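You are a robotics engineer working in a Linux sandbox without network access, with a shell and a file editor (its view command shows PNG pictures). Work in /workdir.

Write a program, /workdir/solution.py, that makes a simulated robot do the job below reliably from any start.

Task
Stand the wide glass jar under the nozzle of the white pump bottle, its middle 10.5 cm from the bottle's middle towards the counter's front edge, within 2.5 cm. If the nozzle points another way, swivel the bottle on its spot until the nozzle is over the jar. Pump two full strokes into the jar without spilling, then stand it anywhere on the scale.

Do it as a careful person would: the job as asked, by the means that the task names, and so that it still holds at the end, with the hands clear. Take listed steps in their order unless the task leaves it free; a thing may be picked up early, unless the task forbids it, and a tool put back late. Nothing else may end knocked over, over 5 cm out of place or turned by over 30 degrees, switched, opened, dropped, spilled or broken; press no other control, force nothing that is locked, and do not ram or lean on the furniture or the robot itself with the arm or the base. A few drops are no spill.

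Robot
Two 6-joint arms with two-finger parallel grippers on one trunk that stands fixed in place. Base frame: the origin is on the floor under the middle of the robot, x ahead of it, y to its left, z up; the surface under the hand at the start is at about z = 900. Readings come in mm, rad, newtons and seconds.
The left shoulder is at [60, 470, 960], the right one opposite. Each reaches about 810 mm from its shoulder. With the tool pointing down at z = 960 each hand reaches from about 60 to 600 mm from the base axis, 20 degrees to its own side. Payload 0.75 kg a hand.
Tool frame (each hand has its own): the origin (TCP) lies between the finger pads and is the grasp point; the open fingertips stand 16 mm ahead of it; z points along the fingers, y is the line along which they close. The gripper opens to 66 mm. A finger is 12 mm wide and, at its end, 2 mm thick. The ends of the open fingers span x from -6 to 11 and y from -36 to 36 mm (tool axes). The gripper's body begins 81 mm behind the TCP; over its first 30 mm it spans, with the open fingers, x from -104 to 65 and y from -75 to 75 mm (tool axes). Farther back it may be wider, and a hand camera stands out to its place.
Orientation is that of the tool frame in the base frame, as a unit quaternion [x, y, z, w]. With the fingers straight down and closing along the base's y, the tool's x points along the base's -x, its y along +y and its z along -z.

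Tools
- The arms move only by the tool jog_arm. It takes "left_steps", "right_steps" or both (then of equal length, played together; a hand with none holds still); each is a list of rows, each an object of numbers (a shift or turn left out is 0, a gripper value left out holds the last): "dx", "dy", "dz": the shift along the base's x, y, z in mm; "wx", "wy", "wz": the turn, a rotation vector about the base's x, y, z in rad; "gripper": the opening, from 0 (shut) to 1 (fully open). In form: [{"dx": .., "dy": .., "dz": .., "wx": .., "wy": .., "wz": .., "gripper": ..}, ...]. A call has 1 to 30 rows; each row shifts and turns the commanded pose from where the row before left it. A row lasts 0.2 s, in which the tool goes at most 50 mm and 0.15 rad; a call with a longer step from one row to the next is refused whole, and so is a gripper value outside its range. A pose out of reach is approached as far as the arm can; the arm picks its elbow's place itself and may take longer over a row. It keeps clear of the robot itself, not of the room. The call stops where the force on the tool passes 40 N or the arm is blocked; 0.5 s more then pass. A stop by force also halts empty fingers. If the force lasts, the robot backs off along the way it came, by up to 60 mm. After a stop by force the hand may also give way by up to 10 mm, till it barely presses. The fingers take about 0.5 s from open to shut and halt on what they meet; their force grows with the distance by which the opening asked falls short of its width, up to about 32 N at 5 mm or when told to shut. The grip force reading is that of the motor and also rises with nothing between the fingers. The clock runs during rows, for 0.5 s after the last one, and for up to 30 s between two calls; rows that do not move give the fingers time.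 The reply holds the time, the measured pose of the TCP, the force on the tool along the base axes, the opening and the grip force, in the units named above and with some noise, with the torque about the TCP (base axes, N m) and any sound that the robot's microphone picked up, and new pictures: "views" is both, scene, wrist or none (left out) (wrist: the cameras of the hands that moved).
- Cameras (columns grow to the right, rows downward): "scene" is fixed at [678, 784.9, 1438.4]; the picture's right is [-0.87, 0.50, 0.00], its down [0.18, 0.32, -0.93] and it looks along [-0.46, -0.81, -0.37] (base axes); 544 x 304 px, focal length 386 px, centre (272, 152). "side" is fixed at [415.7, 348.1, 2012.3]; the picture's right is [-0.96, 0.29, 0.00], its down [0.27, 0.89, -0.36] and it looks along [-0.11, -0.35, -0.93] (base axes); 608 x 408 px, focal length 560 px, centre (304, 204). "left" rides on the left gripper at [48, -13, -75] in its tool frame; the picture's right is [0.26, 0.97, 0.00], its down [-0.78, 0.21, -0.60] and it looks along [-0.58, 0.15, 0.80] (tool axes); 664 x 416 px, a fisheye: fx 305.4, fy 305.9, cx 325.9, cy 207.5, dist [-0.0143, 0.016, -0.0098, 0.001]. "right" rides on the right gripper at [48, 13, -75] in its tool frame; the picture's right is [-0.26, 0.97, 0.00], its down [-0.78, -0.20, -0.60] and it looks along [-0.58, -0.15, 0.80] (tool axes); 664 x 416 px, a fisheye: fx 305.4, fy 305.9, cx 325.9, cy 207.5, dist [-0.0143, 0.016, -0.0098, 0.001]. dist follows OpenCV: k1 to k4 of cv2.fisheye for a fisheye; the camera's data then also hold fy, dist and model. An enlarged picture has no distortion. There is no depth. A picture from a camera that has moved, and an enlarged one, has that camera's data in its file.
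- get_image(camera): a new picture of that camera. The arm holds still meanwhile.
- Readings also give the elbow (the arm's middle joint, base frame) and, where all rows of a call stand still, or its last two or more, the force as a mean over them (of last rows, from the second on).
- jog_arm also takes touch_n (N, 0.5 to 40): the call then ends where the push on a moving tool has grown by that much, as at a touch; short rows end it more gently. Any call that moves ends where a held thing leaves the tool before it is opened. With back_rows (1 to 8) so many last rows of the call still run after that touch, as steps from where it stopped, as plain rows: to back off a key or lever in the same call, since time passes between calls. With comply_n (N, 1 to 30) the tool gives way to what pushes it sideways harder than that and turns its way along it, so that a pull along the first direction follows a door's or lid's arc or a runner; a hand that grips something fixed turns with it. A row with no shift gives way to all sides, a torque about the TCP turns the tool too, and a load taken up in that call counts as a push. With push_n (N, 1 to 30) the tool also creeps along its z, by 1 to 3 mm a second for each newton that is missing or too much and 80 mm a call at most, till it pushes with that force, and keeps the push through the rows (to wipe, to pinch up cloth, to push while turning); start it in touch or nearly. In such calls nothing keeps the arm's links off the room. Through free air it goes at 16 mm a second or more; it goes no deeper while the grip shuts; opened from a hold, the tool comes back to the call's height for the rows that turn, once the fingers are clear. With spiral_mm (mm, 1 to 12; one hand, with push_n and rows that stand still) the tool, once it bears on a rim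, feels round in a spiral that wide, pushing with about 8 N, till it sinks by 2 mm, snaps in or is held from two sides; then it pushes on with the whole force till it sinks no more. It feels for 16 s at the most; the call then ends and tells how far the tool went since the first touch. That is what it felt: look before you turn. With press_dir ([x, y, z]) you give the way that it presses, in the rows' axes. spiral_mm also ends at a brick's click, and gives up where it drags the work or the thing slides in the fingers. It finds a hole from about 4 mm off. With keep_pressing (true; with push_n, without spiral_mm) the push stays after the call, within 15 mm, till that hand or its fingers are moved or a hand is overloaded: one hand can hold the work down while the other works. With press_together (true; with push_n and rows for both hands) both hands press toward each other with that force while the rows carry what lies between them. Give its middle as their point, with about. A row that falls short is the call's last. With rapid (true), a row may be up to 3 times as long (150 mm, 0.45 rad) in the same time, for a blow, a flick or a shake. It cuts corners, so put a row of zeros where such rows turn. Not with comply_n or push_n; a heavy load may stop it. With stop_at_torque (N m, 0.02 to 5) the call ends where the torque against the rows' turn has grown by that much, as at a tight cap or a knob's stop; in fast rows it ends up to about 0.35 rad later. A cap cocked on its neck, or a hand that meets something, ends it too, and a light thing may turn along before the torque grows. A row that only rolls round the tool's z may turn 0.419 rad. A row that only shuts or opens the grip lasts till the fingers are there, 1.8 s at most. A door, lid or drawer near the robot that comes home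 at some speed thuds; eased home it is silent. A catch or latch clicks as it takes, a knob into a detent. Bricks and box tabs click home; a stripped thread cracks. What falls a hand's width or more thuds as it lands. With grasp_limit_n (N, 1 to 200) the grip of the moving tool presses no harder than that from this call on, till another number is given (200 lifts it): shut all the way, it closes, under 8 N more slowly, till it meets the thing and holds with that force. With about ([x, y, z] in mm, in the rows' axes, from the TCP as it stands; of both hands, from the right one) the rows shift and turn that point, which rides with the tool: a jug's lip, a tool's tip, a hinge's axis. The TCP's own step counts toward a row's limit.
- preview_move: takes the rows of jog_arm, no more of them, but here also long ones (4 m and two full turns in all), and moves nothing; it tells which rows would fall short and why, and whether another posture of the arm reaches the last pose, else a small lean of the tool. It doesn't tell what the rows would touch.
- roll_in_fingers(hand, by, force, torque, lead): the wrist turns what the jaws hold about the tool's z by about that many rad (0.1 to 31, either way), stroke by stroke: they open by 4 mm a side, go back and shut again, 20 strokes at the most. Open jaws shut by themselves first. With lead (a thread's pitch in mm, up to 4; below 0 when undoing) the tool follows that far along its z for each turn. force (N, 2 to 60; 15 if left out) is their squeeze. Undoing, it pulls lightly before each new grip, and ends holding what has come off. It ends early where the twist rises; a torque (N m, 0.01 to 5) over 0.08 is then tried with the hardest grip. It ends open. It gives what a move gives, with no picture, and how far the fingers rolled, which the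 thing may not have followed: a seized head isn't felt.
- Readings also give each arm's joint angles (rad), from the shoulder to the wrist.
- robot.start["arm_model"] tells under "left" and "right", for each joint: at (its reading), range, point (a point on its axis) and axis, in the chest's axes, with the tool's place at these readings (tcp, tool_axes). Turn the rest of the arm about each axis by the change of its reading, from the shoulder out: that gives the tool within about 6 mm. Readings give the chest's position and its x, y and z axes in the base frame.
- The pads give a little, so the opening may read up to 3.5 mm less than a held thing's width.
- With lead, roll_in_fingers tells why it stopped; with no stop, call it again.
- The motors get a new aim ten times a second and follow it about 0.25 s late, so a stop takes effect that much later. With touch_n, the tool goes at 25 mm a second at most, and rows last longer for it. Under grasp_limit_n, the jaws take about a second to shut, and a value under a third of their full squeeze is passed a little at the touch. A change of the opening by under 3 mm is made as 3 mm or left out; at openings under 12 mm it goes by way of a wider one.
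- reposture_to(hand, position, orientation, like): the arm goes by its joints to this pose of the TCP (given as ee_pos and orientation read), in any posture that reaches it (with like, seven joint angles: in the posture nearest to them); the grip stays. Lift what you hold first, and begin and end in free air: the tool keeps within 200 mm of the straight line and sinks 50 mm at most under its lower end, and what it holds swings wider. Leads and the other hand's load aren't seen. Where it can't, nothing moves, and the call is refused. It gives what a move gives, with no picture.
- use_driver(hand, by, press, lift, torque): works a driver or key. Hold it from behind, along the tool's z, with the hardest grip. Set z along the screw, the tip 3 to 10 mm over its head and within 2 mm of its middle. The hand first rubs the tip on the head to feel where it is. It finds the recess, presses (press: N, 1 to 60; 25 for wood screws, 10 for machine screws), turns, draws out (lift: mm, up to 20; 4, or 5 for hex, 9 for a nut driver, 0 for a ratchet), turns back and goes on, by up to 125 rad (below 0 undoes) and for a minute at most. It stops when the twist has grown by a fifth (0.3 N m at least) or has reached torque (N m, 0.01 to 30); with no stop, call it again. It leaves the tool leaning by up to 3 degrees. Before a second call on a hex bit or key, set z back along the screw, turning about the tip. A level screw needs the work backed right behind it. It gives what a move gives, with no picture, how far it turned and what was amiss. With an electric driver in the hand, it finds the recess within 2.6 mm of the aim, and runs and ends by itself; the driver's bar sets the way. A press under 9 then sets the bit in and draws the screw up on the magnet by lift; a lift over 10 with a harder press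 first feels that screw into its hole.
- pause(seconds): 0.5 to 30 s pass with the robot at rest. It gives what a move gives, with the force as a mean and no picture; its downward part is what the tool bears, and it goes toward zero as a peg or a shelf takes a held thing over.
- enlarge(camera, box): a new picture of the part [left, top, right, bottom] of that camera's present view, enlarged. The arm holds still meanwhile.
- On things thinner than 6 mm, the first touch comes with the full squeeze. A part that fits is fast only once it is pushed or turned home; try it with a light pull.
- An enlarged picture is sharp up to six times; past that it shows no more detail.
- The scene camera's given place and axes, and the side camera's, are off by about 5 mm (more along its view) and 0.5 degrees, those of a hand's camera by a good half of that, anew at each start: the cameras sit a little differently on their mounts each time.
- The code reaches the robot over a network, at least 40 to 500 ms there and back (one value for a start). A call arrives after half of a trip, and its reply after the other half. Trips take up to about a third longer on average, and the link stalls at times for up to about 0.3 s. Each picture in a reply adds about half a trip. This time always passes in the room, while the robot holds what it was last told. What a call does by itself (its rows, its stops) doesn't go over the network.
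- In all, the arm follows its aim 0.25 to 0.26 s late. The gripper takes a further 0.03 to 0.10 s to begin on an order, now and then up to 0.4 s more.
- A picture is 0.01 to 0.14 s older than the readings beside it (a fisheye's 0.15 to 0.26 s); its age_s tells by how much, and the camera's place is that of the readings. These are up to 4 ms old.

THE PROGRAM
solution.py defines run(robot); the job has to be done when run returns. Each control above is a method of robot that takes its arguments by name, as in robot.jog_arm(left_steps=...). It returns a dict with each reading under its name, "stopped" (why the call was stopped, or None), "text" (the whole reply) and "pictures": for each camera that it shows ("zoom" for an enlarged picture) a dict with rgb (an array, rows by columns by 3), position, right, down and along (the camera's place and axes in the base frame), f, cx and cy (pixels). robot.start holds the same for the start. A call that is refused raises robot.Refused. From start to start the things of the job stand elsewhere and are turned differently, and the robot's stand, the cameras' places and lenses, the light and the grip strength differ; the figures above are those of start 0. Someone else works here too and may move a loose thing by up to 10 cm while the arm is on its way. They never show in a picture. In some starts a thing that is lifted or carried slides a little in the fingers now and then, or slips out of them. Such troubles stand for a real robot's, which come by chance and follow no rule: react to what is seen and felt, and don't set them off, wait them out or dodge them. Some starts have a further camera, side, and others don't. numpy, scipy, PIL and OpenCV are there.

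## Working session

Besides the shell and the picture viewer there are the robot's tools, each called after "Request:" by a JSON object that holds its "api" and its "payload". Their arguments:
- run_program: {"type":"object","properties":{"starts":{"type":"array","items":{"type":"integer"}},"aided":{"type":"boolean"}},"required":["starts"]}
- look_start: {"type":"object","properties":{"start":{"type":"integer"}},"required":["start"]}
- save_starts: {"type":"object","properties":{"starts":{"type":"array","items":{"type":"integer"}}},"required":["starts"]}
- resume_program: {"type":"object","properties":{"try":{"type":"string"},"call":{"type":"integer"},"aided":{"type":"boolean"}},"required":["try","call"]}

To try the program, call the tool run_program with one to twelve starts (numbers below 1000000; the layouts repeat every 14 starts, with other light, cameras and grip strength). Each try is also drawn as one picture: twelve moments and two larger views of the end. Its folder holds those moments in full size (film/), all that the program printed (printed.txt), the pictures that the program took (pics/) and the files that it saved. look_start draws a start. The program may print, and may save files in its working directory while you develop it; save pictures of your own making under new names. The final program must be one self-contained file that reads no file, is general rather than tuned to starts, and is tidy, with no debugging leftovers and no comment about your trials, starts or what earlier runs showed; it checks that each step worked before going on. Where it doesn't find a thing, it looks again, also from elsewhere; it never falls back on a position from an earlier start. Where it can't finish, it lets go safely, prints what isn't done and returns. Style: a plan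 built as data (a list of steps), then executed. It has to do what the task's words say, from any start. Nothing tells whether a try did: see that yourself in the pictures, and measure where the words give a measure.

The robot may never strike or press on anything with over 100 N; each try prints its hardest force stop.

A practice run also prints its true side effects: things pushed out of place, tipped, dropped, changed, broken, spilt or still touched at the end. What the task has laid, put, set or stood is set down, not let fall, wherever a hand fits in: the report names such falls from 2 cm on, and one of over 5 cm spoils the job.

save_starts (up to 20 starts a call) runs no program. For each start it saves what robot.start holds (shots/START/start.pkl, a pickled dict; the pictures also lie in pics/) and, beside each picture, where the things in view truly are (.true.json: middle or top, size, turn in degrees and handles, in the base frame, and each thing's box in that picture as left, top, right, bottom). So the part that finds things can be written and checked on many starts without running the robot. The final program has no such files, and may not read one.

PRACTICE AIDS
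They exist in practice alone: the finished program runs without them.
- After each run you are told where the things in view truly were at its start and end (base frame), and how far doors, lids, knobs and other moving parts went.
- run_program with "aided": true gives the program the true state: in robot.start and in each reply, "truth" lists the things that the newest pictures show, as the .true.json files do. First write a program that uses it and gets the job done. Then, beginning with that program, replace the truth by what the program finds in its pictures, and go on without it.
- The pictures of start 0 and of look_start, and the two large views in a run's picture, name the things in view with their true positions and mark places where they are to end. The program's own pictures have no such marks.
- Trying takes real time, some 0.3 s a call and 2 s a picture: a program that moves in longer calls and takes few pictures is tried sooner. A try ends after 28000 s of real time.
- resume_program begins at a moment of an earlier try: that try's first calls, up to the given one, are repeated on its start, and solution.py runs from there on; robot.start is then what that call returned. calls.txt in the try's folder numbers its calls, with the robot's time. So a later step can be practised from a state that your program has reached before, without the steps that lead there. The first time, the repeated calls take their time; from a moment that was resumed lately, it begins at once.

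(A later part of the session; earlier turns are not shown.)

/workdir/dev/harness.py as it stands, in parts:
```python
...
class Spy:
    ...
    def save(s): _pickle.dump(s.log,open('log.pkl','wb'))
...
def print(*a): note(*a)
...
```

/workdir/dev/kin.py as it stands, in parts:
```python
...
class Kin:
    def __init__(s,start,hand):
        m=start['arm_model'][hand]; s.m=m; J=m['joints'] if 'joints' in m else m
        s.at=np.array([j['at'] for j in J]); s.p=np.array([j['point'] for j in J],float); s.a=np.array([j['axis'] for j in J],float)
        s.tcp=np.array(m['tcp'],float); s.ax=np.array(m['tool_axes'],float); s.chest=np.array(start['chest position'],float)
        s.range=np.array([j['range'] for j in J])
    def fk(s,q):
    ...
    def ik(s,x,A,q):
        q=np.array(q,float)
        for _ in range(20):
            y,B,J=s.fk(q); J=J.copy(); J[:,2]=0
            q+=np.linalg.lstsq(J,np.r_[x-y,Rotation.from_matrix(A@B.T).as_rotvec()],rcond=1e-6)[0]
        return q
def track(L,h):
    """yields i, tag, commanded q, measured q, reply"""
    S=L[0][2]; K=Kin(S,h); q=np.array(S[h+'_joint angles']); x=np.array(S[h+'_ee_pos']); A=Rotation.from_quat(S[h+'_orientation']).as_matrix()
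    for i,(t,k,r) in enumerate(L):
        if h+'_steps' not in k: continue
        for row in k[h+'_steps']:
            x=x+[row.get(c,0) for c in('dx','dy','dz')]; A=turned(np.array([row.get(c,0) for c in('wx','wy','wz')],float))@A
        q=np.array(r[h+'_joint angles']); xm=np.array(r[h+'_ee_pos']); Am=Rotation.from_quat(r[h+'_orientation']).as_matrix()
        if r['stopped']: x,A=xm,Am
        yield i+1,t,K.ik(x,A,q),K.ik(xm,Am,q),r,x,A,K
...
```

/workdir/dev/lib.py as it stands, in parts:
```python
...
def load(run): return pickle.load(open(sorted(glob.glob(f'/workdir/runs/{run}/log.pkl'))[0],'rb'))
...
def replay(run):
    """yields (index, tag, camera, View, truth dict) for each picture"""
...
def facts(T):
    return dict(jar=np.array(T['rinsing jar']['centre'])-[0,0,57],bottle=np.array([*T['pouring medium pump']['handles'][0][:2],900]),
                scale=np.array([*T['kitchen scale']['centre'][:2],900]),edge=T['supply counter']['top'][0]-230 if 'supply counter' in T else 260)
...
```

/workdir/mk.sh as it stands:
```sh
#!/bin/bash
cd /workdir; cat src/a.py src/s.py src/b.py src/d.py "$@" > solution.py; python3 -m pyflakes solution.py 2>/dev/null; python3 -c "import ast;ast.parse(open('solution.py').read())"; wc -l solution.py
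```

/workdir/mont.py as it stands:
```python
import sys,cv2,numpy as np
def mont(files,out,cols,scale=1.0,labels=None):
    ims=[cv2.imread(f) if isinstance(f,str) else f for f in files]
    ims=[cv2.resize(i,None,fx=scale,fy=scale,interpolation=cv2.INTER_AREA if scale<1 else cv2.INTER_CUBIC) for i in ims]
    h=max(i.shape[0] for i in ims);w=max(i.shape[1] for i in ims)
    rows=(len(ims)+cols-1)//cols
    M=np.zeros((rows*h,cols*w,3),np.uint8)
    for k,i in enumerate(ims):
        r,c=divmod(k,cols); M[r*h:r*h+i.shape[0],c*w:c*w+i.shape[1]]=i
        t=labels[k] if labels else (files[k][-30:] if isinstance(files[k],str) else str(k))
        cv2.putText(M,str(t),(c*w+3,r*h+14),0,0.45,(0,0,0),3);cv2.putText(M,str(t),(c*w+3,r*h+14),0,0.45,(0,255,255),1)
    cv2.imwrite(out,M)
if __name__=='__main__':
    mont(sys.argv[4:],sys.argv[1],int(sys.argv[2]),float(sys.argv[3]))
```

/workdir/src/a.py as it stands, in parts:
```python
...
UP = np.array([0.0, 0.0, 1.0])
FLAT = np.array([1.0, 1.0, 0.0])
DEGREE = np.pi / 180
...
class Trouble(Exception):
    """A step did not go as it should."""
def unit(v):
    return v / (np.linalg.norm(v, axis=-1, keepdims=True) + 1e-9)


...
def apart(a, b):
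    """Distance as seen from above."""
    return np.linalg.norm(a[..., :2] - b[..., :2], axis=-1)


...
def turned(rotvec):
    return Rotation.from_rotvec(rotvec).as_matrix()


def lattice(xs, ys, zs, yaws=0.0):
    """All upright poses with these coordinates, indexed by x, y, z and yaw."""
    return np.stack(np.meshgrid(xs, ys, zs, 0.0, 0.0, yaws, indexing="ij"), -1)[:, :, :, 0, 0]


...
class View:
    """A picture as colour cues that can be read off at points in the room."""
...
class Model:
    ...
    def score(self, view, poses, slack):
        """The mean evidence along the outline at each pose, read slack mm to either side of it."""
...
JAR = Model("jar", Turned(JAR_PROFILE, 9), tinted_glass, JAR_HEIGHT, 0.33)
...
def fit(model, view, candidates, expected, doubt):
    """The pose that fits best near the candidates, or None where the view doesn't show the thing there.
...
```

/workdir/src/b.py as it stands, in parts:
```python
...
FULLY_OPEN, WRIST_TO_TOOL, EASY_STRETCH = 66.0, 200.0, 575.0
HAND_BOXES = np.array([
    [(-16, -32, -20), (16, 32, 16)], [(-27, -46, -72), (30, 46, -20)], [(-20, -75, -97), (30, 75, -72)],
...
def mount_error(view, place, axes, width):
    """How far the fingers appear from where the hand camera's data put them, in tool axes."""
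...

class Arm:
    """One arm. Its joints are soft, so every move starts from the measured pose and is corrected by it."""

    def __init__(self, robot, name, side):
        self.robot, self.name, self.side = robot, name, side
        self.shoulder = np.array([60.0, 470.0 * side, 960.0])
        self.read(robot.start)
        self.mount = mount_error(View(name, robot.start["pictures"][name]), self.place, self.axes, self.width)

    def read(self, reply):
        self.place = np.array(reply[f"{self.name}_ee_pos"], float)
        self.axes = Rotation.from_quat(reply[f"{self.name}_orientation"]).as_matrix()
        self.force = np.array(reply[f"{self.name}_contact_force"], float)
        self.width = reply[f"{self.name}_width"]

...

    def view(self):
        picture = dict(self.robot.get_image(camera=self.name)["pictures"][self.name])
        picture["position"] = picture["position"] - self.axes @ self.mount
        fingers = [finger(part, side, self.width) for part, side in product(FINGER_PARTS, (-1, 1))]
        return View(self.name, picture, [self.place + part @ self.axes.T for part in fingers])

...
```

```bash
cd /workdir; python3 - <<'E'
s=open('dev/kin.py').read()
s=s.replace("; J=m['joints'] if 'joints' in m else m","").replace("s.at=np.array([j['at'] for j in J]); s.p=np.array([j['point'] for j in J],float); s.a=np.array([j['axis'] for j in J],float)","s.at=np.array(m['at']); s.p=np.array(m['point'],float); s.a=np.array(m['axis'],float)").replace("np.array([j['range'] for j in J])","np.array(m['range'])")
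open('dev/kin.py','w').write(s)
E
python3 dev/kin.py 012_start14 right 126 152;  python3 dev/kin.py 012_start14 left 50 70; python3 dev/kin.py 012_start23 left 74 95
```

```text
127 take: lag [ 0.2  0.5  0.3  0.5 -0.5 -0.2] moved [  2.7   0.3  47.5  22.7 -66.7 -12.9] cmd-meas [-1.1  2.4 -4.2] F [ 1.1 -0.4  6.5]
128 take: lag [ 0.1  0.3  0.2  0.5 -0.  -0.5] moved [ 0.2  0.2  0.1 -0.  -0.4  0.3] cmd-meas [-1.   1.  -2.8] F [2.3 1.5 6.9]
130 take: lag [-0.1  0.3 -0.9 -0.1  0.3  0.2] moved [  0.1  24.7 -23.3   4.    2.9   0.4] cmd-meas [2.3 1.8 3.4] F [-12.9 -13.5  -5.1]
132 take: lag [-0.3  0.3 -0.   0.4  0.1 -0.3] moved [-0.5  1.9 -0.3  4.7 -2.8 -3.6] cmd-meas [ 1.9 -0.7 -2.2] F [1.4 2.3 7.1]
133 take: lag [-0.2  0.4  0.4  0.4 -0.2 -0.2] moved [-0.9  1.9  0.8  6.3 -2.5 -5.4] cmd-meas [ 1.5 -1.3 -6.3] F [1.8 2.5 9.2]
134 take: lag [-0.2  0.6  0.4 -0.4  0.5  0.9] moved [-0.   0.   0.4  0.9 -1.1 -1. ] cmd-meas [ -0.4  -2.6 -10.1] F [ 6.9  7.  13.9]
135 take: lag [-0.1  0.8  0.3 -1.2  1.4  2. ] moved [ 0.  -0.1  0.1 -0.  -0.2 -0.2] cmd-meas [ -2.2  -3.6 -13.6] F [ 4.2  7.6 12.6]
136 take: lag [-0.1  1.2  0.3 -0.7  1.4  2.3] moved [-0.1 -0.2 -0.1 -1.2  0.9  0.9] cmd-meas [ -2.8  -2.3 -16.6] F [ 1.4  1.9 12.5]
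138 take: lag [ 0.1  0.8  0.3 -0.6  0.7  0.9] moved [-0.2  0.3 -0.  -0.1  0.7  1.4] cmd-meas [ -2.4  -1.  -12.1] F [ 3.5  3.2 11.6]
139 :jog_ lag [ 0.1  0.  -0.4 -0.4  0.4  0.6] moved [ 0.   0.  -1.1 -2.2  2.3  2.8] cmd-meas [-0.4  0.8  1.6] F [-9.3 -9.7 -2. ]
140 :jog_ lag [ 0.1 -0.7 -0.7  0.5  0.1 -0.3] moved [-0.   0.  -0.5 -0.7  0.   0.8] cmd-meas [-0.5  2.2 12.6] F [-7.5 -9.3 -4.3]
141 :jog_ lag [ 0.1 -1.3 -1.   0.3  0.2 -0.3] moved [-0.  -0.1  0.   1.  -0.5 -1. ] cmd-meas [-0.7  2.1 20.7] F [-5.8 -6.3 -7. ]
142 :jog_ lag [ 0.1 -2.  -1.1 -0.1  0.2 -0.3] moved [ 0.   0.1 -0.3  0.2  0.2  0. ] cmd-meas [-0.9  1.1 27.4] F [ 2.1  1.1 -5.8]
143 :jog_ lag [-0.2 -2.7 -0.1  0.1 -0.2 -0.3] moved [-0.7 -1.6  1.5  0.6 -0.7 -1.9] cmd-meas [-0.3 -3.6 28.6] F [15.5 17.   0.5]
144 down: lag [-0.1 -1.6  0.3 -0.  -0.5 -0.5] moved [-0.1 -0.2  2.5  3.4 -2.7 -3.8] cmd-meas [ 0.6 -2.7 15. ] F [11.3 13.4  4. ]
145 down: lag [-0.1 -1.2  0.3 -0.6 -0.2 -0.1] moved [ 0.  -0.1  0.7  1.6 -1.  -1.6] cmd-meas [ 0.7 -3.2  9.4] F [11.  12.   6.8]
146 down: lag [-0.3 -1.5 -0.6 -0.8  0.6  0.7] moved [ 0.1 -0.  -0.1 -1.1  0.3  0.8] cmd-meas [ 1.2 -2.7 17.6] F [-1.7  1.1 -4.6]
147 letgo lag [-0.3 -1.2 -0.4 -0.1  0.4 -0.1] moved [ 0.1 -0.3 -0.2 -0.8  0.2  0.8] cmd-meas [ 1.4 -2.3 13.9] F [ 2.9  3.9 -1.2]
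148 letgo lag [-0.2 -2.2 -1.2 -0.2  0.9  0. ] moved [-0.1 -0.4 -5.  -5.6  5.2  7. ] cmd-meas [-0.8 -2.6 28.7] F [ 0.1  1.2 -9.7]
149 letgo lag [-0.1 -2.4 -0.8 -0.3  0.2  0.2] moved [-0.  -0.9 -1.1 -0.1  1.1  0. ] cmd-meas [-1.5 -3.1 28.7] F [ 0.2  2.4 -9. ]
150 letgo lag [-0.2 -2.2  0.4 -0.2  0.2  0. ] moved [ -5.8 -13.9  11.2   3.9   4.6  -5.8] cmd-meas [-4.2 -6.2 14.9] F [12.1 12.9  3.3]
151 surve lag [ 0.6 -1.1 -0.1 -0.8  0.3  0.1] moved [  5.  -11.6 -31.5 -37.1  59.1  21.7] cmd-meas [-5.5 -4.8  6.8] F [ -0.9  -2.9 -11.4]
152 surve lag [ 0.4 -1.1  0.2 -0.5  0.1  0.2] moved [ 0.2 -0.  -0.4 -0.3  0.3 -0.1] cmd-meas [-4.9 -4.   5. ] F [ 1.  -2.2 -7.3]
 52 take: lag [-0.3  0.6  0.   0.9 -0.2 -1.1] moved [ -1.4  -3.4  48.6  23.1 -63.6 -12.1] cmd-meas [ 2.  -0.9 -3.3] F [-0.1 -1.4  7.5]
 53 take: lag [-0.2  0.4 -0.4  0.   0.3 -0. ] moved [-0.1  0.1  0.4  0.9 -0.5 -1.1] cmd-meas [ 1.9 -0.5 -0.9] F [ 0.7 -1.5  7. ]
 55 take: lag [ 0.1  0.4 -1.5  0.4  0.9  0. ] moved [  0.3  21.5 -21.2   1.5   0.    1. ] cmd-meas [ 0.3 -4.   5.6] F [-10.5  12.   -4.5]
 57 take: lag [ 0.2  0.2 -1.4 -0.6  0.4  0.3] moved [ 0.5  2.5 -1.7 -0.9 -0.   0.5] cmd-meas [ 1.1 -3.7  6.7] F [-10.5  13.6  -3.4]
 58 take: lag [ 0.2  0.2 -1.4 -0.5  0.6  0.4] moved [ 0.9  2.2 -1.5 -3.1 -1.1  1.2] cmd-meas [ 1.1 -3.5  6.9] F [-10.3  13.4  -3.2]
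 59 take: lag [ 0.1  0.3 -1.5 -0.4  0.6  0.2] moved [ 0.6  2.4 -1.9 -2.1 -0.   1.4] cmd-meas [ 1.7 -3.7  7.1] F [-10.8  14.9  -4.2]
 61 take: lag [-0.1  0.1 -1.   0.1  0.3 -0.7] moved [ 0.2  0.2 -0.5 -0.5  0.3  0.9] cmd-meas [ 2.3 -1.9  6.1] F [-10.3  13.2   0.2]
 62 :jog_ lag [-0.1 -0.4 -1.5  0.1  0.6 -0.5] moved [ 0.  -0.  -1.7 -1.1  2.2  1.2] cmd-meas [ 2.4 -1.9 13.8] F [-11.2  15.2  -7.5]
 63 :jog_ lag [-0.1 -0.9 -1.6 -0.3  0.6  0.2] moved [-0.   0.  -0.4  0.5  0.3 -0.6] cmd-meas [ 2.8 -0.9 19.4] F [-8.1  9.2 -8.4]
 64 :jog_ lag [-0.1 -1.3 -1.6 -0.2  0.6 -0.2] moved [ 0.  -0.  -0.  -0.6 -0.   1.2] cmd-meas [ 2.2 -0.6 24.7] F [-7.   7.  -9.1]
 65 :jog_ lag [-0.2 -1.8 -1.5 -0.1  0.5 -0.1] moved [ 0.1 -0.  -0.1  0.1  0.1 -0.5] cmd-meas [ 2.2  0.4 29. ] F [-3.5  2.1 -9.4]
 66 :jog_ lag [ 0.1  0.3 -2.  -0.   1.  -0.1] moved [ 1.2  1.5 -5.5 -0.3  1.2  0.4] cmd-meas [ 0.7 -3.8 10.1] F [-11.   15.3  -6. ]
 67 :jog_ lag [-0.1  0.5 -1.9 -0.4  1.2  0.2] moved [ 0.5  1.7 -0.6  0.4  0.4 -0.3] cmd-meas [ 3.  -1.7  5.5] F [-12.6  14.4  -4.6]
 68 :jog_ lag [-0.3  0.4 -1.4 -0.7  0.9  0.5] moved [-0.   0.4 -0.4 -0.1  0.5  0. ] cmd-meas [5.  0.6 3.4] F [-14.   15.   -3.2]
 69 down: lag [-0.4  1.3  0.5 -0.3  0.5 -0.7] moved [ 0.1 -0.3  1.5  0.9 -3.4 -0.6] cmd-meas [  3.    3.7 -18.7] F [ 4.4 -7.3 18.1]
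 70 down: lag [-0.4  1.9  0.4 -0.6  0.6 -0.4] moved [-0.  -0.4  0.9  0.7 -1.1 -0.8] cmd-meas [  3.4   3.3 -24.4] F [ 4.1 -7.3 21.9]
 74 take: lag [-0.1 -0.5 -0.2  0.5 -0.4 -0.3] moved [  1.8 -14.4  62.9  23.1 -65.  -13.9] cmd-meas [ 0.4 -0.5  6.7] F [ 8.9 -8.6  5.7]
 75 take: lag [-0.3 -0.5 -0.7  0.4  0.3 -0.2] moved [ 0.2 -0.1  0.5  0.1 -0.6 -0.1] cmd-meas [ 1.2 -0.   8.1] F [10.2 -6.5  4.5]
 77 take: lag [ 0.   0.6 -1.5 -0.2  0.7  0.2] moved [  2.8  22.2 -19.6  -2.8  -2.5   3. ] cmd-meas [ 2.5 -3.5  4.6] F [-10.   11.7  -5.9]
 79 take: lag [-0.2  0.4 -0.4  0.2  0.  -0.1] moved [-0.   2.   0.4  2.7 -2.9 -3. ] cmd-meas [ 2.6 -0.5 -0.4] F [ 1.4 -2.   8.3]
 80 take: lag [-0.2  0.6 -0.5  0.3  0.3 -0.1] moved [-0.5  1.7  2.5  4.6 -4.4 -4.6] cmd-meas [ 2.6 -0.9 -1.9] F [ 1.5 -2.4  7.3]
 82 take: lag [ 0.1  0.5 -0.7 -0.8  0.4  0.9] moved [-0.3  0.1  0.1  1.2 -0.2 -1. ] cmd-meas [ 1.1 -1.6 -1.2] F [ 0.2 -1.2  6. ]
 83 :jog_ lag [ 0.  -0.3 -1.7 -0.9  0.8  1.6] moved [ 0.   0.  -0.8 -2.1  2.   1.8] cmd-meas [ 2.6 -3.1 13.2] F [-6.4  6.5 -6.2]
 84 :jog_ lag [ 0.  -1.1 -1.8 -0.1  0.6  0.2] moved [-0.   0.  -1.  -0.9  0.6  2.2] cmd-meas [ 1.9 -3.3 21.9] F [-2.9  5.3 -8.1]
 85 :jog_ lag [ 0.  -1.9 -1.5 -0.4  0.2  0.2] moved [-0.   0.  -0.3  1.1  0.2 -1.5] cmd-meas [ 1.9 -1.6 28.1] F [ 1.1 -1.9 -8.1]
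 86 :jog_ lag [-0.  -2.3 -1.3 -0.5 -0.   0.4] moved [ 0.  -0.4  0.  -0.3 -0.2 -0.1] cmd-meas [ 1.7 -0.4 30.5] F [ 4.4 -5.  -8.7]
 87 :jog_ lag [ 0.1  0.1 -1.9 -0.4  0.9  0.3] moved [  0.3   3.6 -11.4  -5.1   4.3   6. ] cmd-meas [ 1.5 -3.6 11.3] F [-12.5  14.1  -8.3]
 88 :jog_ lag [ 0.1  0.1 -1.5 -0.4  0.8  0.3] moved [ 0.1  2.  -0.8  0.1  1.1  0. ] cmd-meas [ 1.  -3.1  8.4] F [-10.   10.8  -6.2]
 89 :jog_ lag [ 0.1 -0.1 -1.6 -0.7  0.6  0.8] moved [ -1.5   8.7 -12.4  -2.1   4.    2.5] cmd-meas [ 2.2 -2.  11.3] F [-15.5  15.5  -8.9]
 90 down: lag [ 0.   0.1 -0.5 -0.6  0.1  0.2] moved [ 0.   0.8  4.2  2.7 -5.3 -3. ] cmd-meas [ 1.5 -0.7  1.8] F [ 5.4 -5.4  8.8]
 91 down: lag [-0.1  0.4 -0.2 -0.5  0.1 -0.1] moved [ 0.2 -0.   0.5  0.5 -1.  -0.4] cmd-meas [ 2.1  0.7 -2.9] F [ 2.2 -4.  11.1]
 92 down: lag [-0.2  0.  -1.  -0.6  0.5  0.7] moved [ 0.   0.  -0.3 -0.7  0.8  0.1] cmd-meas [3.  0.  5.4] F [-10.9  10.8  -3.6]
 93 letgo lag [-0.1  0.  -1.  -1.3  0.5  1.2] moved [-0.1 -0.   0.1  0.7  0.  -0.6] cmd-meas [3.5 0.4 5.1] F [-1.4  0.8 -0.2]
 94 letgo lag [-0.1 -1.  -2.  -0.6  0.7  0.5] moved [-0.   0.1 -5.2 -3.8  6.5  4.7] cmd-meas [ 2.4 -0.8 23.9] F [-5.3  5.5 -8.6]
 95 letgo lag [-0.  -2.  -1.4 -0.2  0.6  0.2] moved [ 0.  -0.1 -1.5  0.2  0.2 -0.1] cmd-meas [-0.8  1.2 30.5] F [-1.8 -0.8 -8.9]
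```

```bash
cd /workdir; cat > dev/t15.py <<'E'
from kin import *
keep=[0,1,3,4,5,6]; D=[]
runs=[r for r in sorted(os.listdir('runs')) if os.path.exists(f'runs/{r}/log.pkl') and r[:3] in sys.argv[1].split(',')]
for n,run in enumerate(runs):
    L=load(run)
    for h in('left','right'):
        last=None
        for i,t,qc,q,r,x,A,K in track(L,h):
            if last is not None and not any(s in t for s in('ress','stroke','down','Pup')) and not r['stopped']:
                ql,qcl,xl,Al=last; rows=L[i-1][1][h+'_steps']; pace=np.linalg.norm([rows[-1].get(c,0) for c in('dx','dy','dz')])
                # direction at the end of the path
                qe=K.ik(x+(xl-x)*min(.5,15/(np.linalg.norm(x-xl)+1e-6)),turned(Rotation.from_matrix(Al@A.T).as_rotvec()*min(.5,15/(np.linalg.norm(x-xl)+1e-6)))@A,qc)
                el=np.array(r[h+'_elbow']); sh=np.array([60,470 if h=='left' else -470,960]); tcp=np.array(r[h+'_ee_pos']); Am=Rotation.from_quat(r[h+'_orientation']).as_matrix(); wr=tcp-200*Am[:,2]
                rad=unit((wr-sh)*FLAT)
                for k,j in enumerate(keep):
                    if abs(q[j]-ql[j])>0.8*DEGREE and np.sign(qc[j]-qe[j])==np.sign(q[j]-ql[j]) and abs(qc[j]-qe[j])>.25*DEGREE:
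                        D.append((n,h=='left',k,np.sign(q[j]-ql[j]),np.degrees(qc[j]-q[j]),(wr-sh)@rad,(wr-el)@rad,2<r[h+'_width']<7,pace,(tcp-sh)@rad))
            last=q,qc,x,A
D=np.array(D,float); np.save('/tmp/lag.npy',D)
W,H=520,330; im=np.full((2*H,3*W,3),255,np.uint8); cols=[(200,0,0),(0,150,0),(0,0,220),(0,150,200),(180,0,180),(120,120,0),(0,0,0),(100,100,255),(255,150,0),(90,90,90)]
for d in D:
    k=int(d[2]); x=(d[6]-150)*3 if k==2 else d[5]*.9; u=(int(k%3*W+x),int(k//3*H+H/2-d[4]*45)); c=cols[int(d[0])%10]
    cv2.drawMarker(im,u,c,cv2.MARKER_TRIANGLE_UP if d[3]>0 else cv2.MARKER_TILTED_CROSS,9 if d[7] else 5,2 if d[8]>16 else 1)
for k in range(6):
    for g in range(-3,4): cv2.line(im,(k%3*W,k//3*H+H//2-g*45),(k%3*W+W-10,k//3*H+H//2-g*45),(215,215,215) if g else (120,120,120),1)
    cv2.putText(im,f'joint {k}',(k%3*W+5,k//3*H+15),0,.5,(0,0,0))
cv2.imwrite('v/a.png',im)
for k in range(6):
  for s in(1,-1):
    m=(D[:,2]==k)&(D[:,3]==s); print(k,s,m.sum(),'mean %.2f sd %.2f'%(D[m,4].mean(),D[m,4].std()),'per arm',np.round([D[m&(D[:,0]==n)&(D[:,1]==l)&((D[:,5]>350)|(k!=1)),4].mean() if (m&(D[:,0]==n)&(D[:,1]==l)&((D[:,5]>350)|(k!=1))).any() else np.nan for n in range(len(runs)) for l in(0,1)],1))
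E
python3 dev/t15.py 008,009,010,012
```

```text
0 1 75 mean 0.05 sd 0.32 per arm [ 0.1  nan  0.7 -0.1 -0.4  0.1 -0.1  0.2 -0.3 -0.2  0.2  0.2 -0.3  0.6 -0.1  0.1]
0 -1 88 mean -0.35 sd 0.62 per arm [-0.7  nan  0.1 -0.7 -0.9 -0.2 -0.5  0.1 -0.3 -0.3 -0.3 -0.3 -0.7  0.1 -0.7 -0.2]
1 1 164 mean 0.30 sd 0.37 per arm [ nan  nan -0.1  0.3  0.2  0.4  0.1  0.4 -0.1  0.3  0.2  0.6  0.   0.4  nan  0.1]
1 -1 119 mean -1.58 sd 0.63 per arm [ nan  nan -2.7 -2.5 -2.  -2.2  nan -1.8  nan -2.2 -2.3 -1.7 -2.4 -2.1  nan -2.4]
2 1 181 mean 0.29 sd 0.50 per arm [ 0.5  nan  0.2 -0.3 -0.   0.8  0.1  0.5  0.2 -0.   0.2  0.4  0.2 -0.   nan  0.2]
2 -1 242 mean -0.93 sd 0.78 per arm [-0.7  nan -1.1 -1.6 -1.3 -0.7 -1.4 -0.1 -1.3 -1.  -0.9 -0.8 -1.4 -1.4 -1.2 -0.9]
3 1 177 mean 0.38 sd 0.57 per arm [ 0.4  nan -0.   0.6  0.7  0.8  0.4  0.3 -0.   0.5  0.2  0.8  0.9 -0.   nan  0.2]
3 -1 161 mean -0.13 sd 0.46 per arm [-0.   nan -0.4  0.7  0.2  0.2 -0.2 -0.4  0.2  0.2 -0.2 -0.2 -0.1 -0.4  nan -0.5]
4 1 211 mean 0.56 sd 0.61 per arm [ 0.8  nan  0.7  0.9  1.1 -0.4  0.8 -0.1  0.8  0.4  0.6  0.1  1.   0.7  0.3  0.5]
4 -1 161 mean -0.07 sd 0.59 per arm [ 0.3  nan  0.   0.2  0.4 -1.4  0.2 -0.6  0.2 -0.3 -0.1 -0.1  0.  -0.2  nan -0.2]
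5 1 165 mean 0.08 sd 0.60 per arm [ 0.   nan  0.5 -0.7 -0.2 -0.2  0.2  0.4 -0.4 -0.1  0.3  0.  -0.2  0.5  nan  0.6]
5 -1 184 mean -0.45 sd 0.64 per arm [-0.5  nan -0.  -0.9 -1.  -1.  -0.6 -0.2  0.1 -0.6 -0.2 -0.7 -1.   0.   nan -0.1]
```

View /workdir/v/a.png

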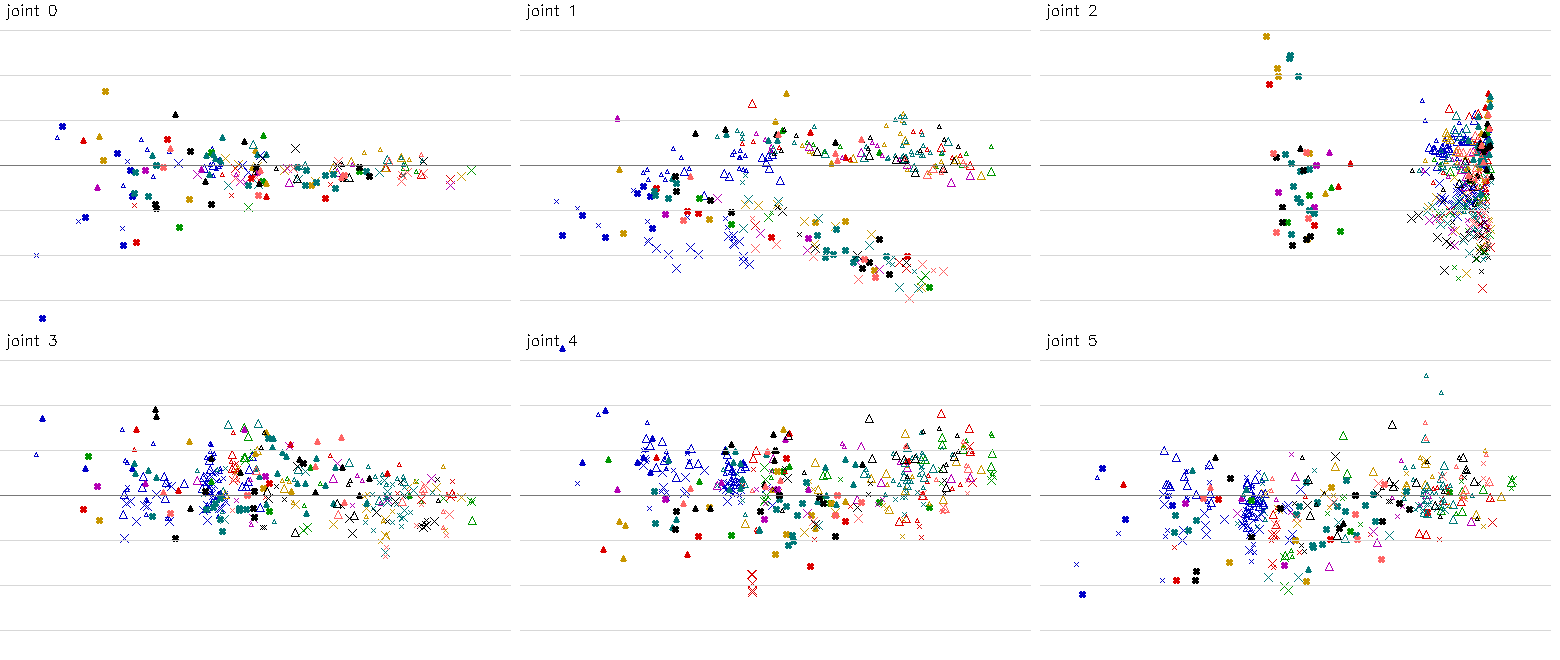

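```bash
cd /workdir; python3 - <<'E'
b=open('src/b.py').read()
i=b.index('class Arm:'); j=b.index('    def view(self):')
new='''def twist(start, end):
    """The shift and turn from one (place, axes) of the tool to another."""
    return np.r_[end[0] - start[0], Rotation.from_matrix(end[1] @ start[1].T).as_rotvec()]


def moved(start, by):
    return start[0] + by[:3], turned(by[3:]) @ start[1]


def row_count(by, pace):
    return int(max(np.linalg.norm(by[:3]), 330 * np.linalg.norm(by[3:])) / pace) + 1


class Arm:
    """One arm with soft joints that stick: each follows its command only once that leads by enough.

    aim is the commanded pose, counted so that a joint leads by 0 while it turns forward and by minus
    its play while it turns back.
    """

    def __init__(self, robot, name, side):
        self.robot, self.name, self.side = robot, name, side
        self.model = {key: np.array(value) for key, value in robot.start["arm_model"][name].items()}
        self.joints = np.flatnonzero(self.model["axis"].any(axis=1))
        self.shoulder = self.model["point"][1] + robot.start["chest position"]
        self.read(robot.start)
        self.aim = self.pose
        self.mount = mount_error(View(name, robot.start["pictures"][name]), *self.pose, self.width)

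    def read(self, reply):
        self.place = np.array(reply[f"{self.name}_ee_pos"], float)
        self.axes = Rotation.from_quat(reply[f"{self.name}_orientation"]).as_matrix()
        self.pose = self.place, self.axes
        self.angles = np.array(reply[f"{self.name}_joint angles"], float)[self.joints]
        self.force = np.array(reply[f"{self.name}_contact_force"], float)
        self.width = reply[f"{self.name}_width"]

    def linkage(self, angles):
        """The Jacobian at these joint angles, and each joint's play, which at the shoulder grows with the reach."""
        points, axes = np.vstack([self.model["point"][self.joints], self.model["tcp"]]), self.model["axis"][self.joints]
        for i, change in enumerate(angles - self.model["at"][self.joints]):
            turn = turned(change * axes[i])
            points[i:], axes[i:] = points[i] + (points[i:] - points[i]) @ turn.T, axes[i:] @ turn.T
        play = JOINT_PLAY + SHOULDER_PLAY_PER_MM * apart(points[4], points[1]) * (np.arange(6) == 1)
        return np.hstack([np.cross(axes, points[-1] - points[:-1]), axes]).T, play

    def jog(self, rows):
        for first in range(0, len(rows), 30):
            reply = self.robot.jog_arm(**{f"{self.name}_steps": rows[first:first + 30]})
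            self.read(reply)
            if reply["stopped"]:
                self.aim = self.pose
                raise Trouble(f"the {self.name} arm {reply['stopped']}")

    def command(self, aims, pace):
        """Takes the commanded pose through the aims, by no more than pace mm a row."""
        rows = []
        for aim in aims:
            by, self.aim = twist(self.aim, aim), aim
            count = row_count(by, pace)
            rows += [dict(zip(("dx", "dy", "dz", "wx", "wy", "wz"), (by / count).tolist()))] * count
        self.jog(rows)

    def press(self, by, pace):
        self.command([moved(self.aim, by)], pace)

    def relax(self):
        """Brings the command to where no joint pushes either way."""
        jacobian, play = self.linkage(self.angles)
        self.command([moved(self.pose, jacobian @ (-play / 2))], 10)

    def move(self, place, axes, pace):
        """Moves straight to the pose, taking up each joint's play before it has to turn."""
        start, first, way = self.pose, self.angles, twist(self.pose, (place, axes))
        count = row_count(way, pace)
        jacobian, play = self.linkage(first)
        angles, lead, aims = first, np.linalg.solve(jacobian, twist(start, self.aim)), []
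        for done in range(count + 1):
            jacobian, play = self.linkage(angles)
            rates = np.linalg.solve(jacobian, way)
            sense = np.sign(rates) * (abs(rates) > 0.15 * DEGREE)
            middle = np.where(sense, 0.75 * sense, 0) - 0.5
            free = np.where(sense, 0.25, 0.5)
            lead = np.clip(lead, (middle - free) * play, (middle + free) * play)
            aims.append(moved(moved(start, way * done / count), jacobian @ lead))
            angles = angles + rates / count
        self.command(aims, max(pace + 5, 15))
        jacobian, play = self.linkage(self.angles)
        turning = sense * (self.angles - first) > 0.3 * DEGREE
        lead = np.where(turning, -play * (sense < 0), np.linalg.solve(jacobian, twist(self.pose, self.aim)))
        self.aim = moved(self.pose, jacobian @ lead)

    def go(self, place, axes, pace, within):
        """Moves to the pose and makes up for the miss."""
        for _ in range(3):
            self.move(place, axes, pace)
            pace = min(pace, 8)
            if np.linalg.norm(place - self.place) < within:
                break

    def grip(self, width):
        self.jog([{"gripper": width / FULLY_OPEN}] + [{"dz": 0}] * 3)

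'''
b=b[:i]+new+b[j:]
b=b.replace('''HAND_BOXES =''','''JOINT_PLAY, SHOULDER_PLAY_PER_MM = np.array([0.25, 0.6, 1.35, 0.45, 0.55, 0.45]) * DEGREE, 0.0042 * DEGREE
HAND_BOXES =''')
open('src/b.py','w').write(b)
E
cat > dev/t16.py <<'E'
from lib import *
# repeatability of close-up fits
rng=np.random.default_rng(1); JAR.enough=0; st=np.arange(-15,16,5)
for run in sys.argv[1].split(','):
  for i,tag,c,v,T in replay(run):
    if tag!='take' and tag[1:] not in('mid','near','in'): continue
    J=facts(T)['jar']; d=np.linalg.norm(v.eye-J-115*UP); P=[]
    for k in range(5):
        e=np.r_[J+rng.normal(0,3,3),0,0,0]; p=fit(JAR,v,lattice(st,st,st)+e,np.r_[J,0,0,0],[50,50,20,5*DEGREE,5*DEGREE,0]); P.append(np.r_[JAR.score(v,p,1)*100,p[:3]-J,np.degrees(p[3:5])])
    P=np.array(P); b=P[np.argmax(P[:,0])]; print(f'{run} {i+1:3d} {c:5s} d {d:3.0f} best',b,'sd',P.std(0),flush=True)
E
export OMP_NUM_THREADS=1; (python3 dev/t16.py 012_start14 > /tmp/o1 & python3 dev/t16.py 012_start23,012_start25 > /tmp/o2; wait); cat /tmp/o1 /tmp/o2
```

```text
012_start14  10 right d 200 best [50.4 -3.3 -5.5 -8.3  1.8  6.1] sd [0.3 0.3 0.2 0.2 0.  0.1]
012_start14  12 right d 166 best [ 46.7   3.1  -7.8 -14.3   2.1   6. ] sd [0.2 0.2 0.2 0.2 0.1 0.1]
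012_start14  24 right d 217 best [ 42.    4.4  -1.2 -11.4   3.3   4.5] sd [0.2 1.  1.  0.5 0.1 0.8]
012_start14  26 right d 121 best [38.3 -0.2 -2.1 -3.3  2.8  1. ] sd [0. 0. 0. 0. 0. 0.]
012_start14  29 right d 104 best [46.2  1.  -4.4 -3.8  2.5  5.6] sd [0.  0.  0.  0.  0.  0.1]
012_start14  54 left  d 231 best [52.   1.1  1.4  3.4 -1.9  2. ] sd [0.  0.  0.1 0.  0.  0. ]
012_start14  56 left  d 122 best [ 37.   10.3 -11.8  -2.1   2.7  -0.4] sd [0.8 1.1 0.1 0.2 0.2 0.7]
012_start14  60 left  d  88 best [41.6  1.1  2.6  3.8 -0.8  1.3] sd [1.  1.3 0.4 0.  0.6 0.6]
012_start14  85 right d 243 best [ 46.2   3.8  -6.9 -12.    2.5   4.6] sd [0.  0.1 0.1 0.  0.  0. ]
012_start14  87 right d 120 best [41.4  3.6 -4.9 -5.2  2.1  2.9] sd [3.8 2.8 3.6 2.1 0.3 0.5]
012_start14 101 right d 239 best [ 46.    5.1  -6.6 -12.1   2.8   4.7] sd [0.3 0.4 0.2 0.2 0.2 0.1]
012_start14 103 right d 120 best [41.7  3.2 -5.  -4.6  2.   3.8] sd [3.6 3.  3.9 2.4 0.6 0.5]
012_start14 106 right d  94 best [41.5 10.7  2.4 -5.6  3.4  6.1] sd [0.2 0.  0.1 0.  0.  0. ]
012_start14 129 right d 242 best [ 46.3   6.3  -3.5 -13.8   2.9   5.3] sd [1.2 1.5 1.3 0.9 0.7 0.2]
012_start14 131 right d 121 best [40.5  3.9 -5.4 -5.4  1.4  4.8] sd [1.5 2.9 2.1 2.  1.8 0.6]
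012_start14 137 right d  94 best [39.4 12.   5.8 -4.3  1.3  4. ] sd [1.3 2.6 3.4 1.2 0.6 0.2]
012_start14 160 right d 237 best [ 45.    1.8  -7.6 -10.6   1.    5.1] sd [0.4 0.1 0.2 0.1 0.1 0.1]
012_start14 162 right d 122 best [41.5  2.5 -5.3 -4.7  0.4  3.2] sd [2.6 2.9 1.  1.3 2.5 0.9]
012_start14 168 right d  98 best [40.  10.4 -0.7 -4.3  3.1  4.6] sd [0.1 0.  0.  0.1 0.1 0.1]
012_start14 245 left  d 230 best [51.   6.7 -4.8  0.7 -2.3  2.6] sd [0. 0. 0. 0. 0. 0.]
012_start14 247 left  d 115 best [45.3  2.5  1.9  3.4 -1.4 -0.5] sd [5.7 2.  4.6 2.1 1.4 1.4]
012_start14 250 left  d 101 best [39.8 10.7 -3.9  2.3  0.8 -0.1] sd [0. 0. 0. 0. 0. 0.]
012_start14 267 left  d 232 best [44.5  1.1  0.1  3.6 -1.5  1.9] sd [0.1 0.  0.1 0.  0.  0. ]
012_start14 269 left  d 123 best [31.1  3.1 -6.8  1.2  1.9 -3.3] sd [1.1 0.  0.5 0.1 0.3 0.3]
012_start14 282 left  d 233 best [52.   3.6 -6.3  0.8 -1.2  0.6] sd [0.4 0.  0.  0.  0.  0. ]
012_start14 284 left  d 116 best [35.9  6.3 -5.1 -0.1 -1.3 -2.5] sd [0.5 0.2 0.1 0.2 0.1 0.1]
012_start14 287 left  d  94 best [41.3  8.8 -0.1  0.3 -5.9  2.3] sd [0.2 0.  0.  0.1 0.1 0.1]
012_start23  10 right d 237 best [ 51.   15.5  10.3 -12.6  -3.9   3.9] sd [0.7 5.6 4.  4.1 1.5 1.8]
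012_start23  12 right d 113 best [44.1  2.  -1.   0.1 -1.  -5.4] sd [0.1 0.1 0.1 0.  0.1 0.3]
012_start23  25 right d 238 best [48.4  7.8  2.8 -5.3 -0.5 -0.4] sd [0.9 0.4 0.1 0.2 0.  0.1]
012_start23  27 right d 124 best [40.   6.2 -1.3 -3.5  0.3  1.1] sd [0. 0. 0. 0. 0. 0.]
012_start23  33 right d 105 best [37.9  3.6 -1.1 -2.6 -0.9 -2.2] sd [1.6 0.4 0.4 0.2 0.4 0.5]
012_start23  61 left  d 235 best [49.6 -1.1  0.2 -7.9  1.5  0.7] sd [0.4 1.5 1.9 1.4 0.2 0.1]
012_start23  63 left  d  66 best [47.5 -2.1  1.4 -3.3  2.2 -3.1] sd [4.1 2.7 1.3 0.7 1.7 1.2]
012_start23  76 left  d 237 best [49.1 -0.8  0.2 -8.5  2.2  0.7] sd [2.4 1.7 1.4 0.9 0.3 0.4]
012_start23  78 left  d 127 best [42.7  1.7  0.4 -5.6 -0.1  0. ] sd [2.4 4.8 5.5 5.  1.  0.5]
012_start23  81 left  d 103 best [38.1  2.8 -3.1 -5.1  1.4  1.2] sd [0.4 0.2 0.2 0.1 0.3 0.2]
012_start23 157 left  d 234 best [49.2 -0.8 -2.4 -9.2  2.8  0.6] sd [0.  0.1 0.1 0.  0.1 0. ]
012_start23 159 left  d 121 best [41.  -1.   1.6 -3.7  1.4 -0.1] sd [0.  0.  0.  0.1 0.  0.1]
012_start23 162 left  d 106 best [38.6 -0.3  0.9 -4.4  0.8  0.3] sd [3.6 2.6 4.1 0.7 2.8 0.5]
012_start25  10 left  d 231 best [ 53.    2.5 -11.9   6.2  -0.8  -5.1] sd [0.  0.  0.1 0.  0.  0. ]
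012_start25  12 left  d 112 best [40.1 -0.9 -5.4  3.2 -0.7 -4.7] sd [1.  0.5 0.6 0.3 0.4 0.3]
012_start25  15 left  d 102 best [ 39.9  -0.4 -11.5   5.9   2.2  -8.5] sd [1.7 1.  1.1 0.6 1.2 1. ]
012_start25  96 left  d 231 best [ 43.5   5.  -14.4   4.8   1.1  -5.4] sd [0.  0.1 0.1 0.1 0.  0. ]
012_start25  98 left  d 113 best [45.4 -0.7 -5.8  4.6  1.5 -4.2] sd [3.6 0.8 0.3 0.1 1.2 1.1]
012_start25 101 left  d 104 best [41.1 -3.1 -4.8  6.1  1.1 -4.5] sd [1.2 4.8 5.5 1.4 3.2 3.4]
```

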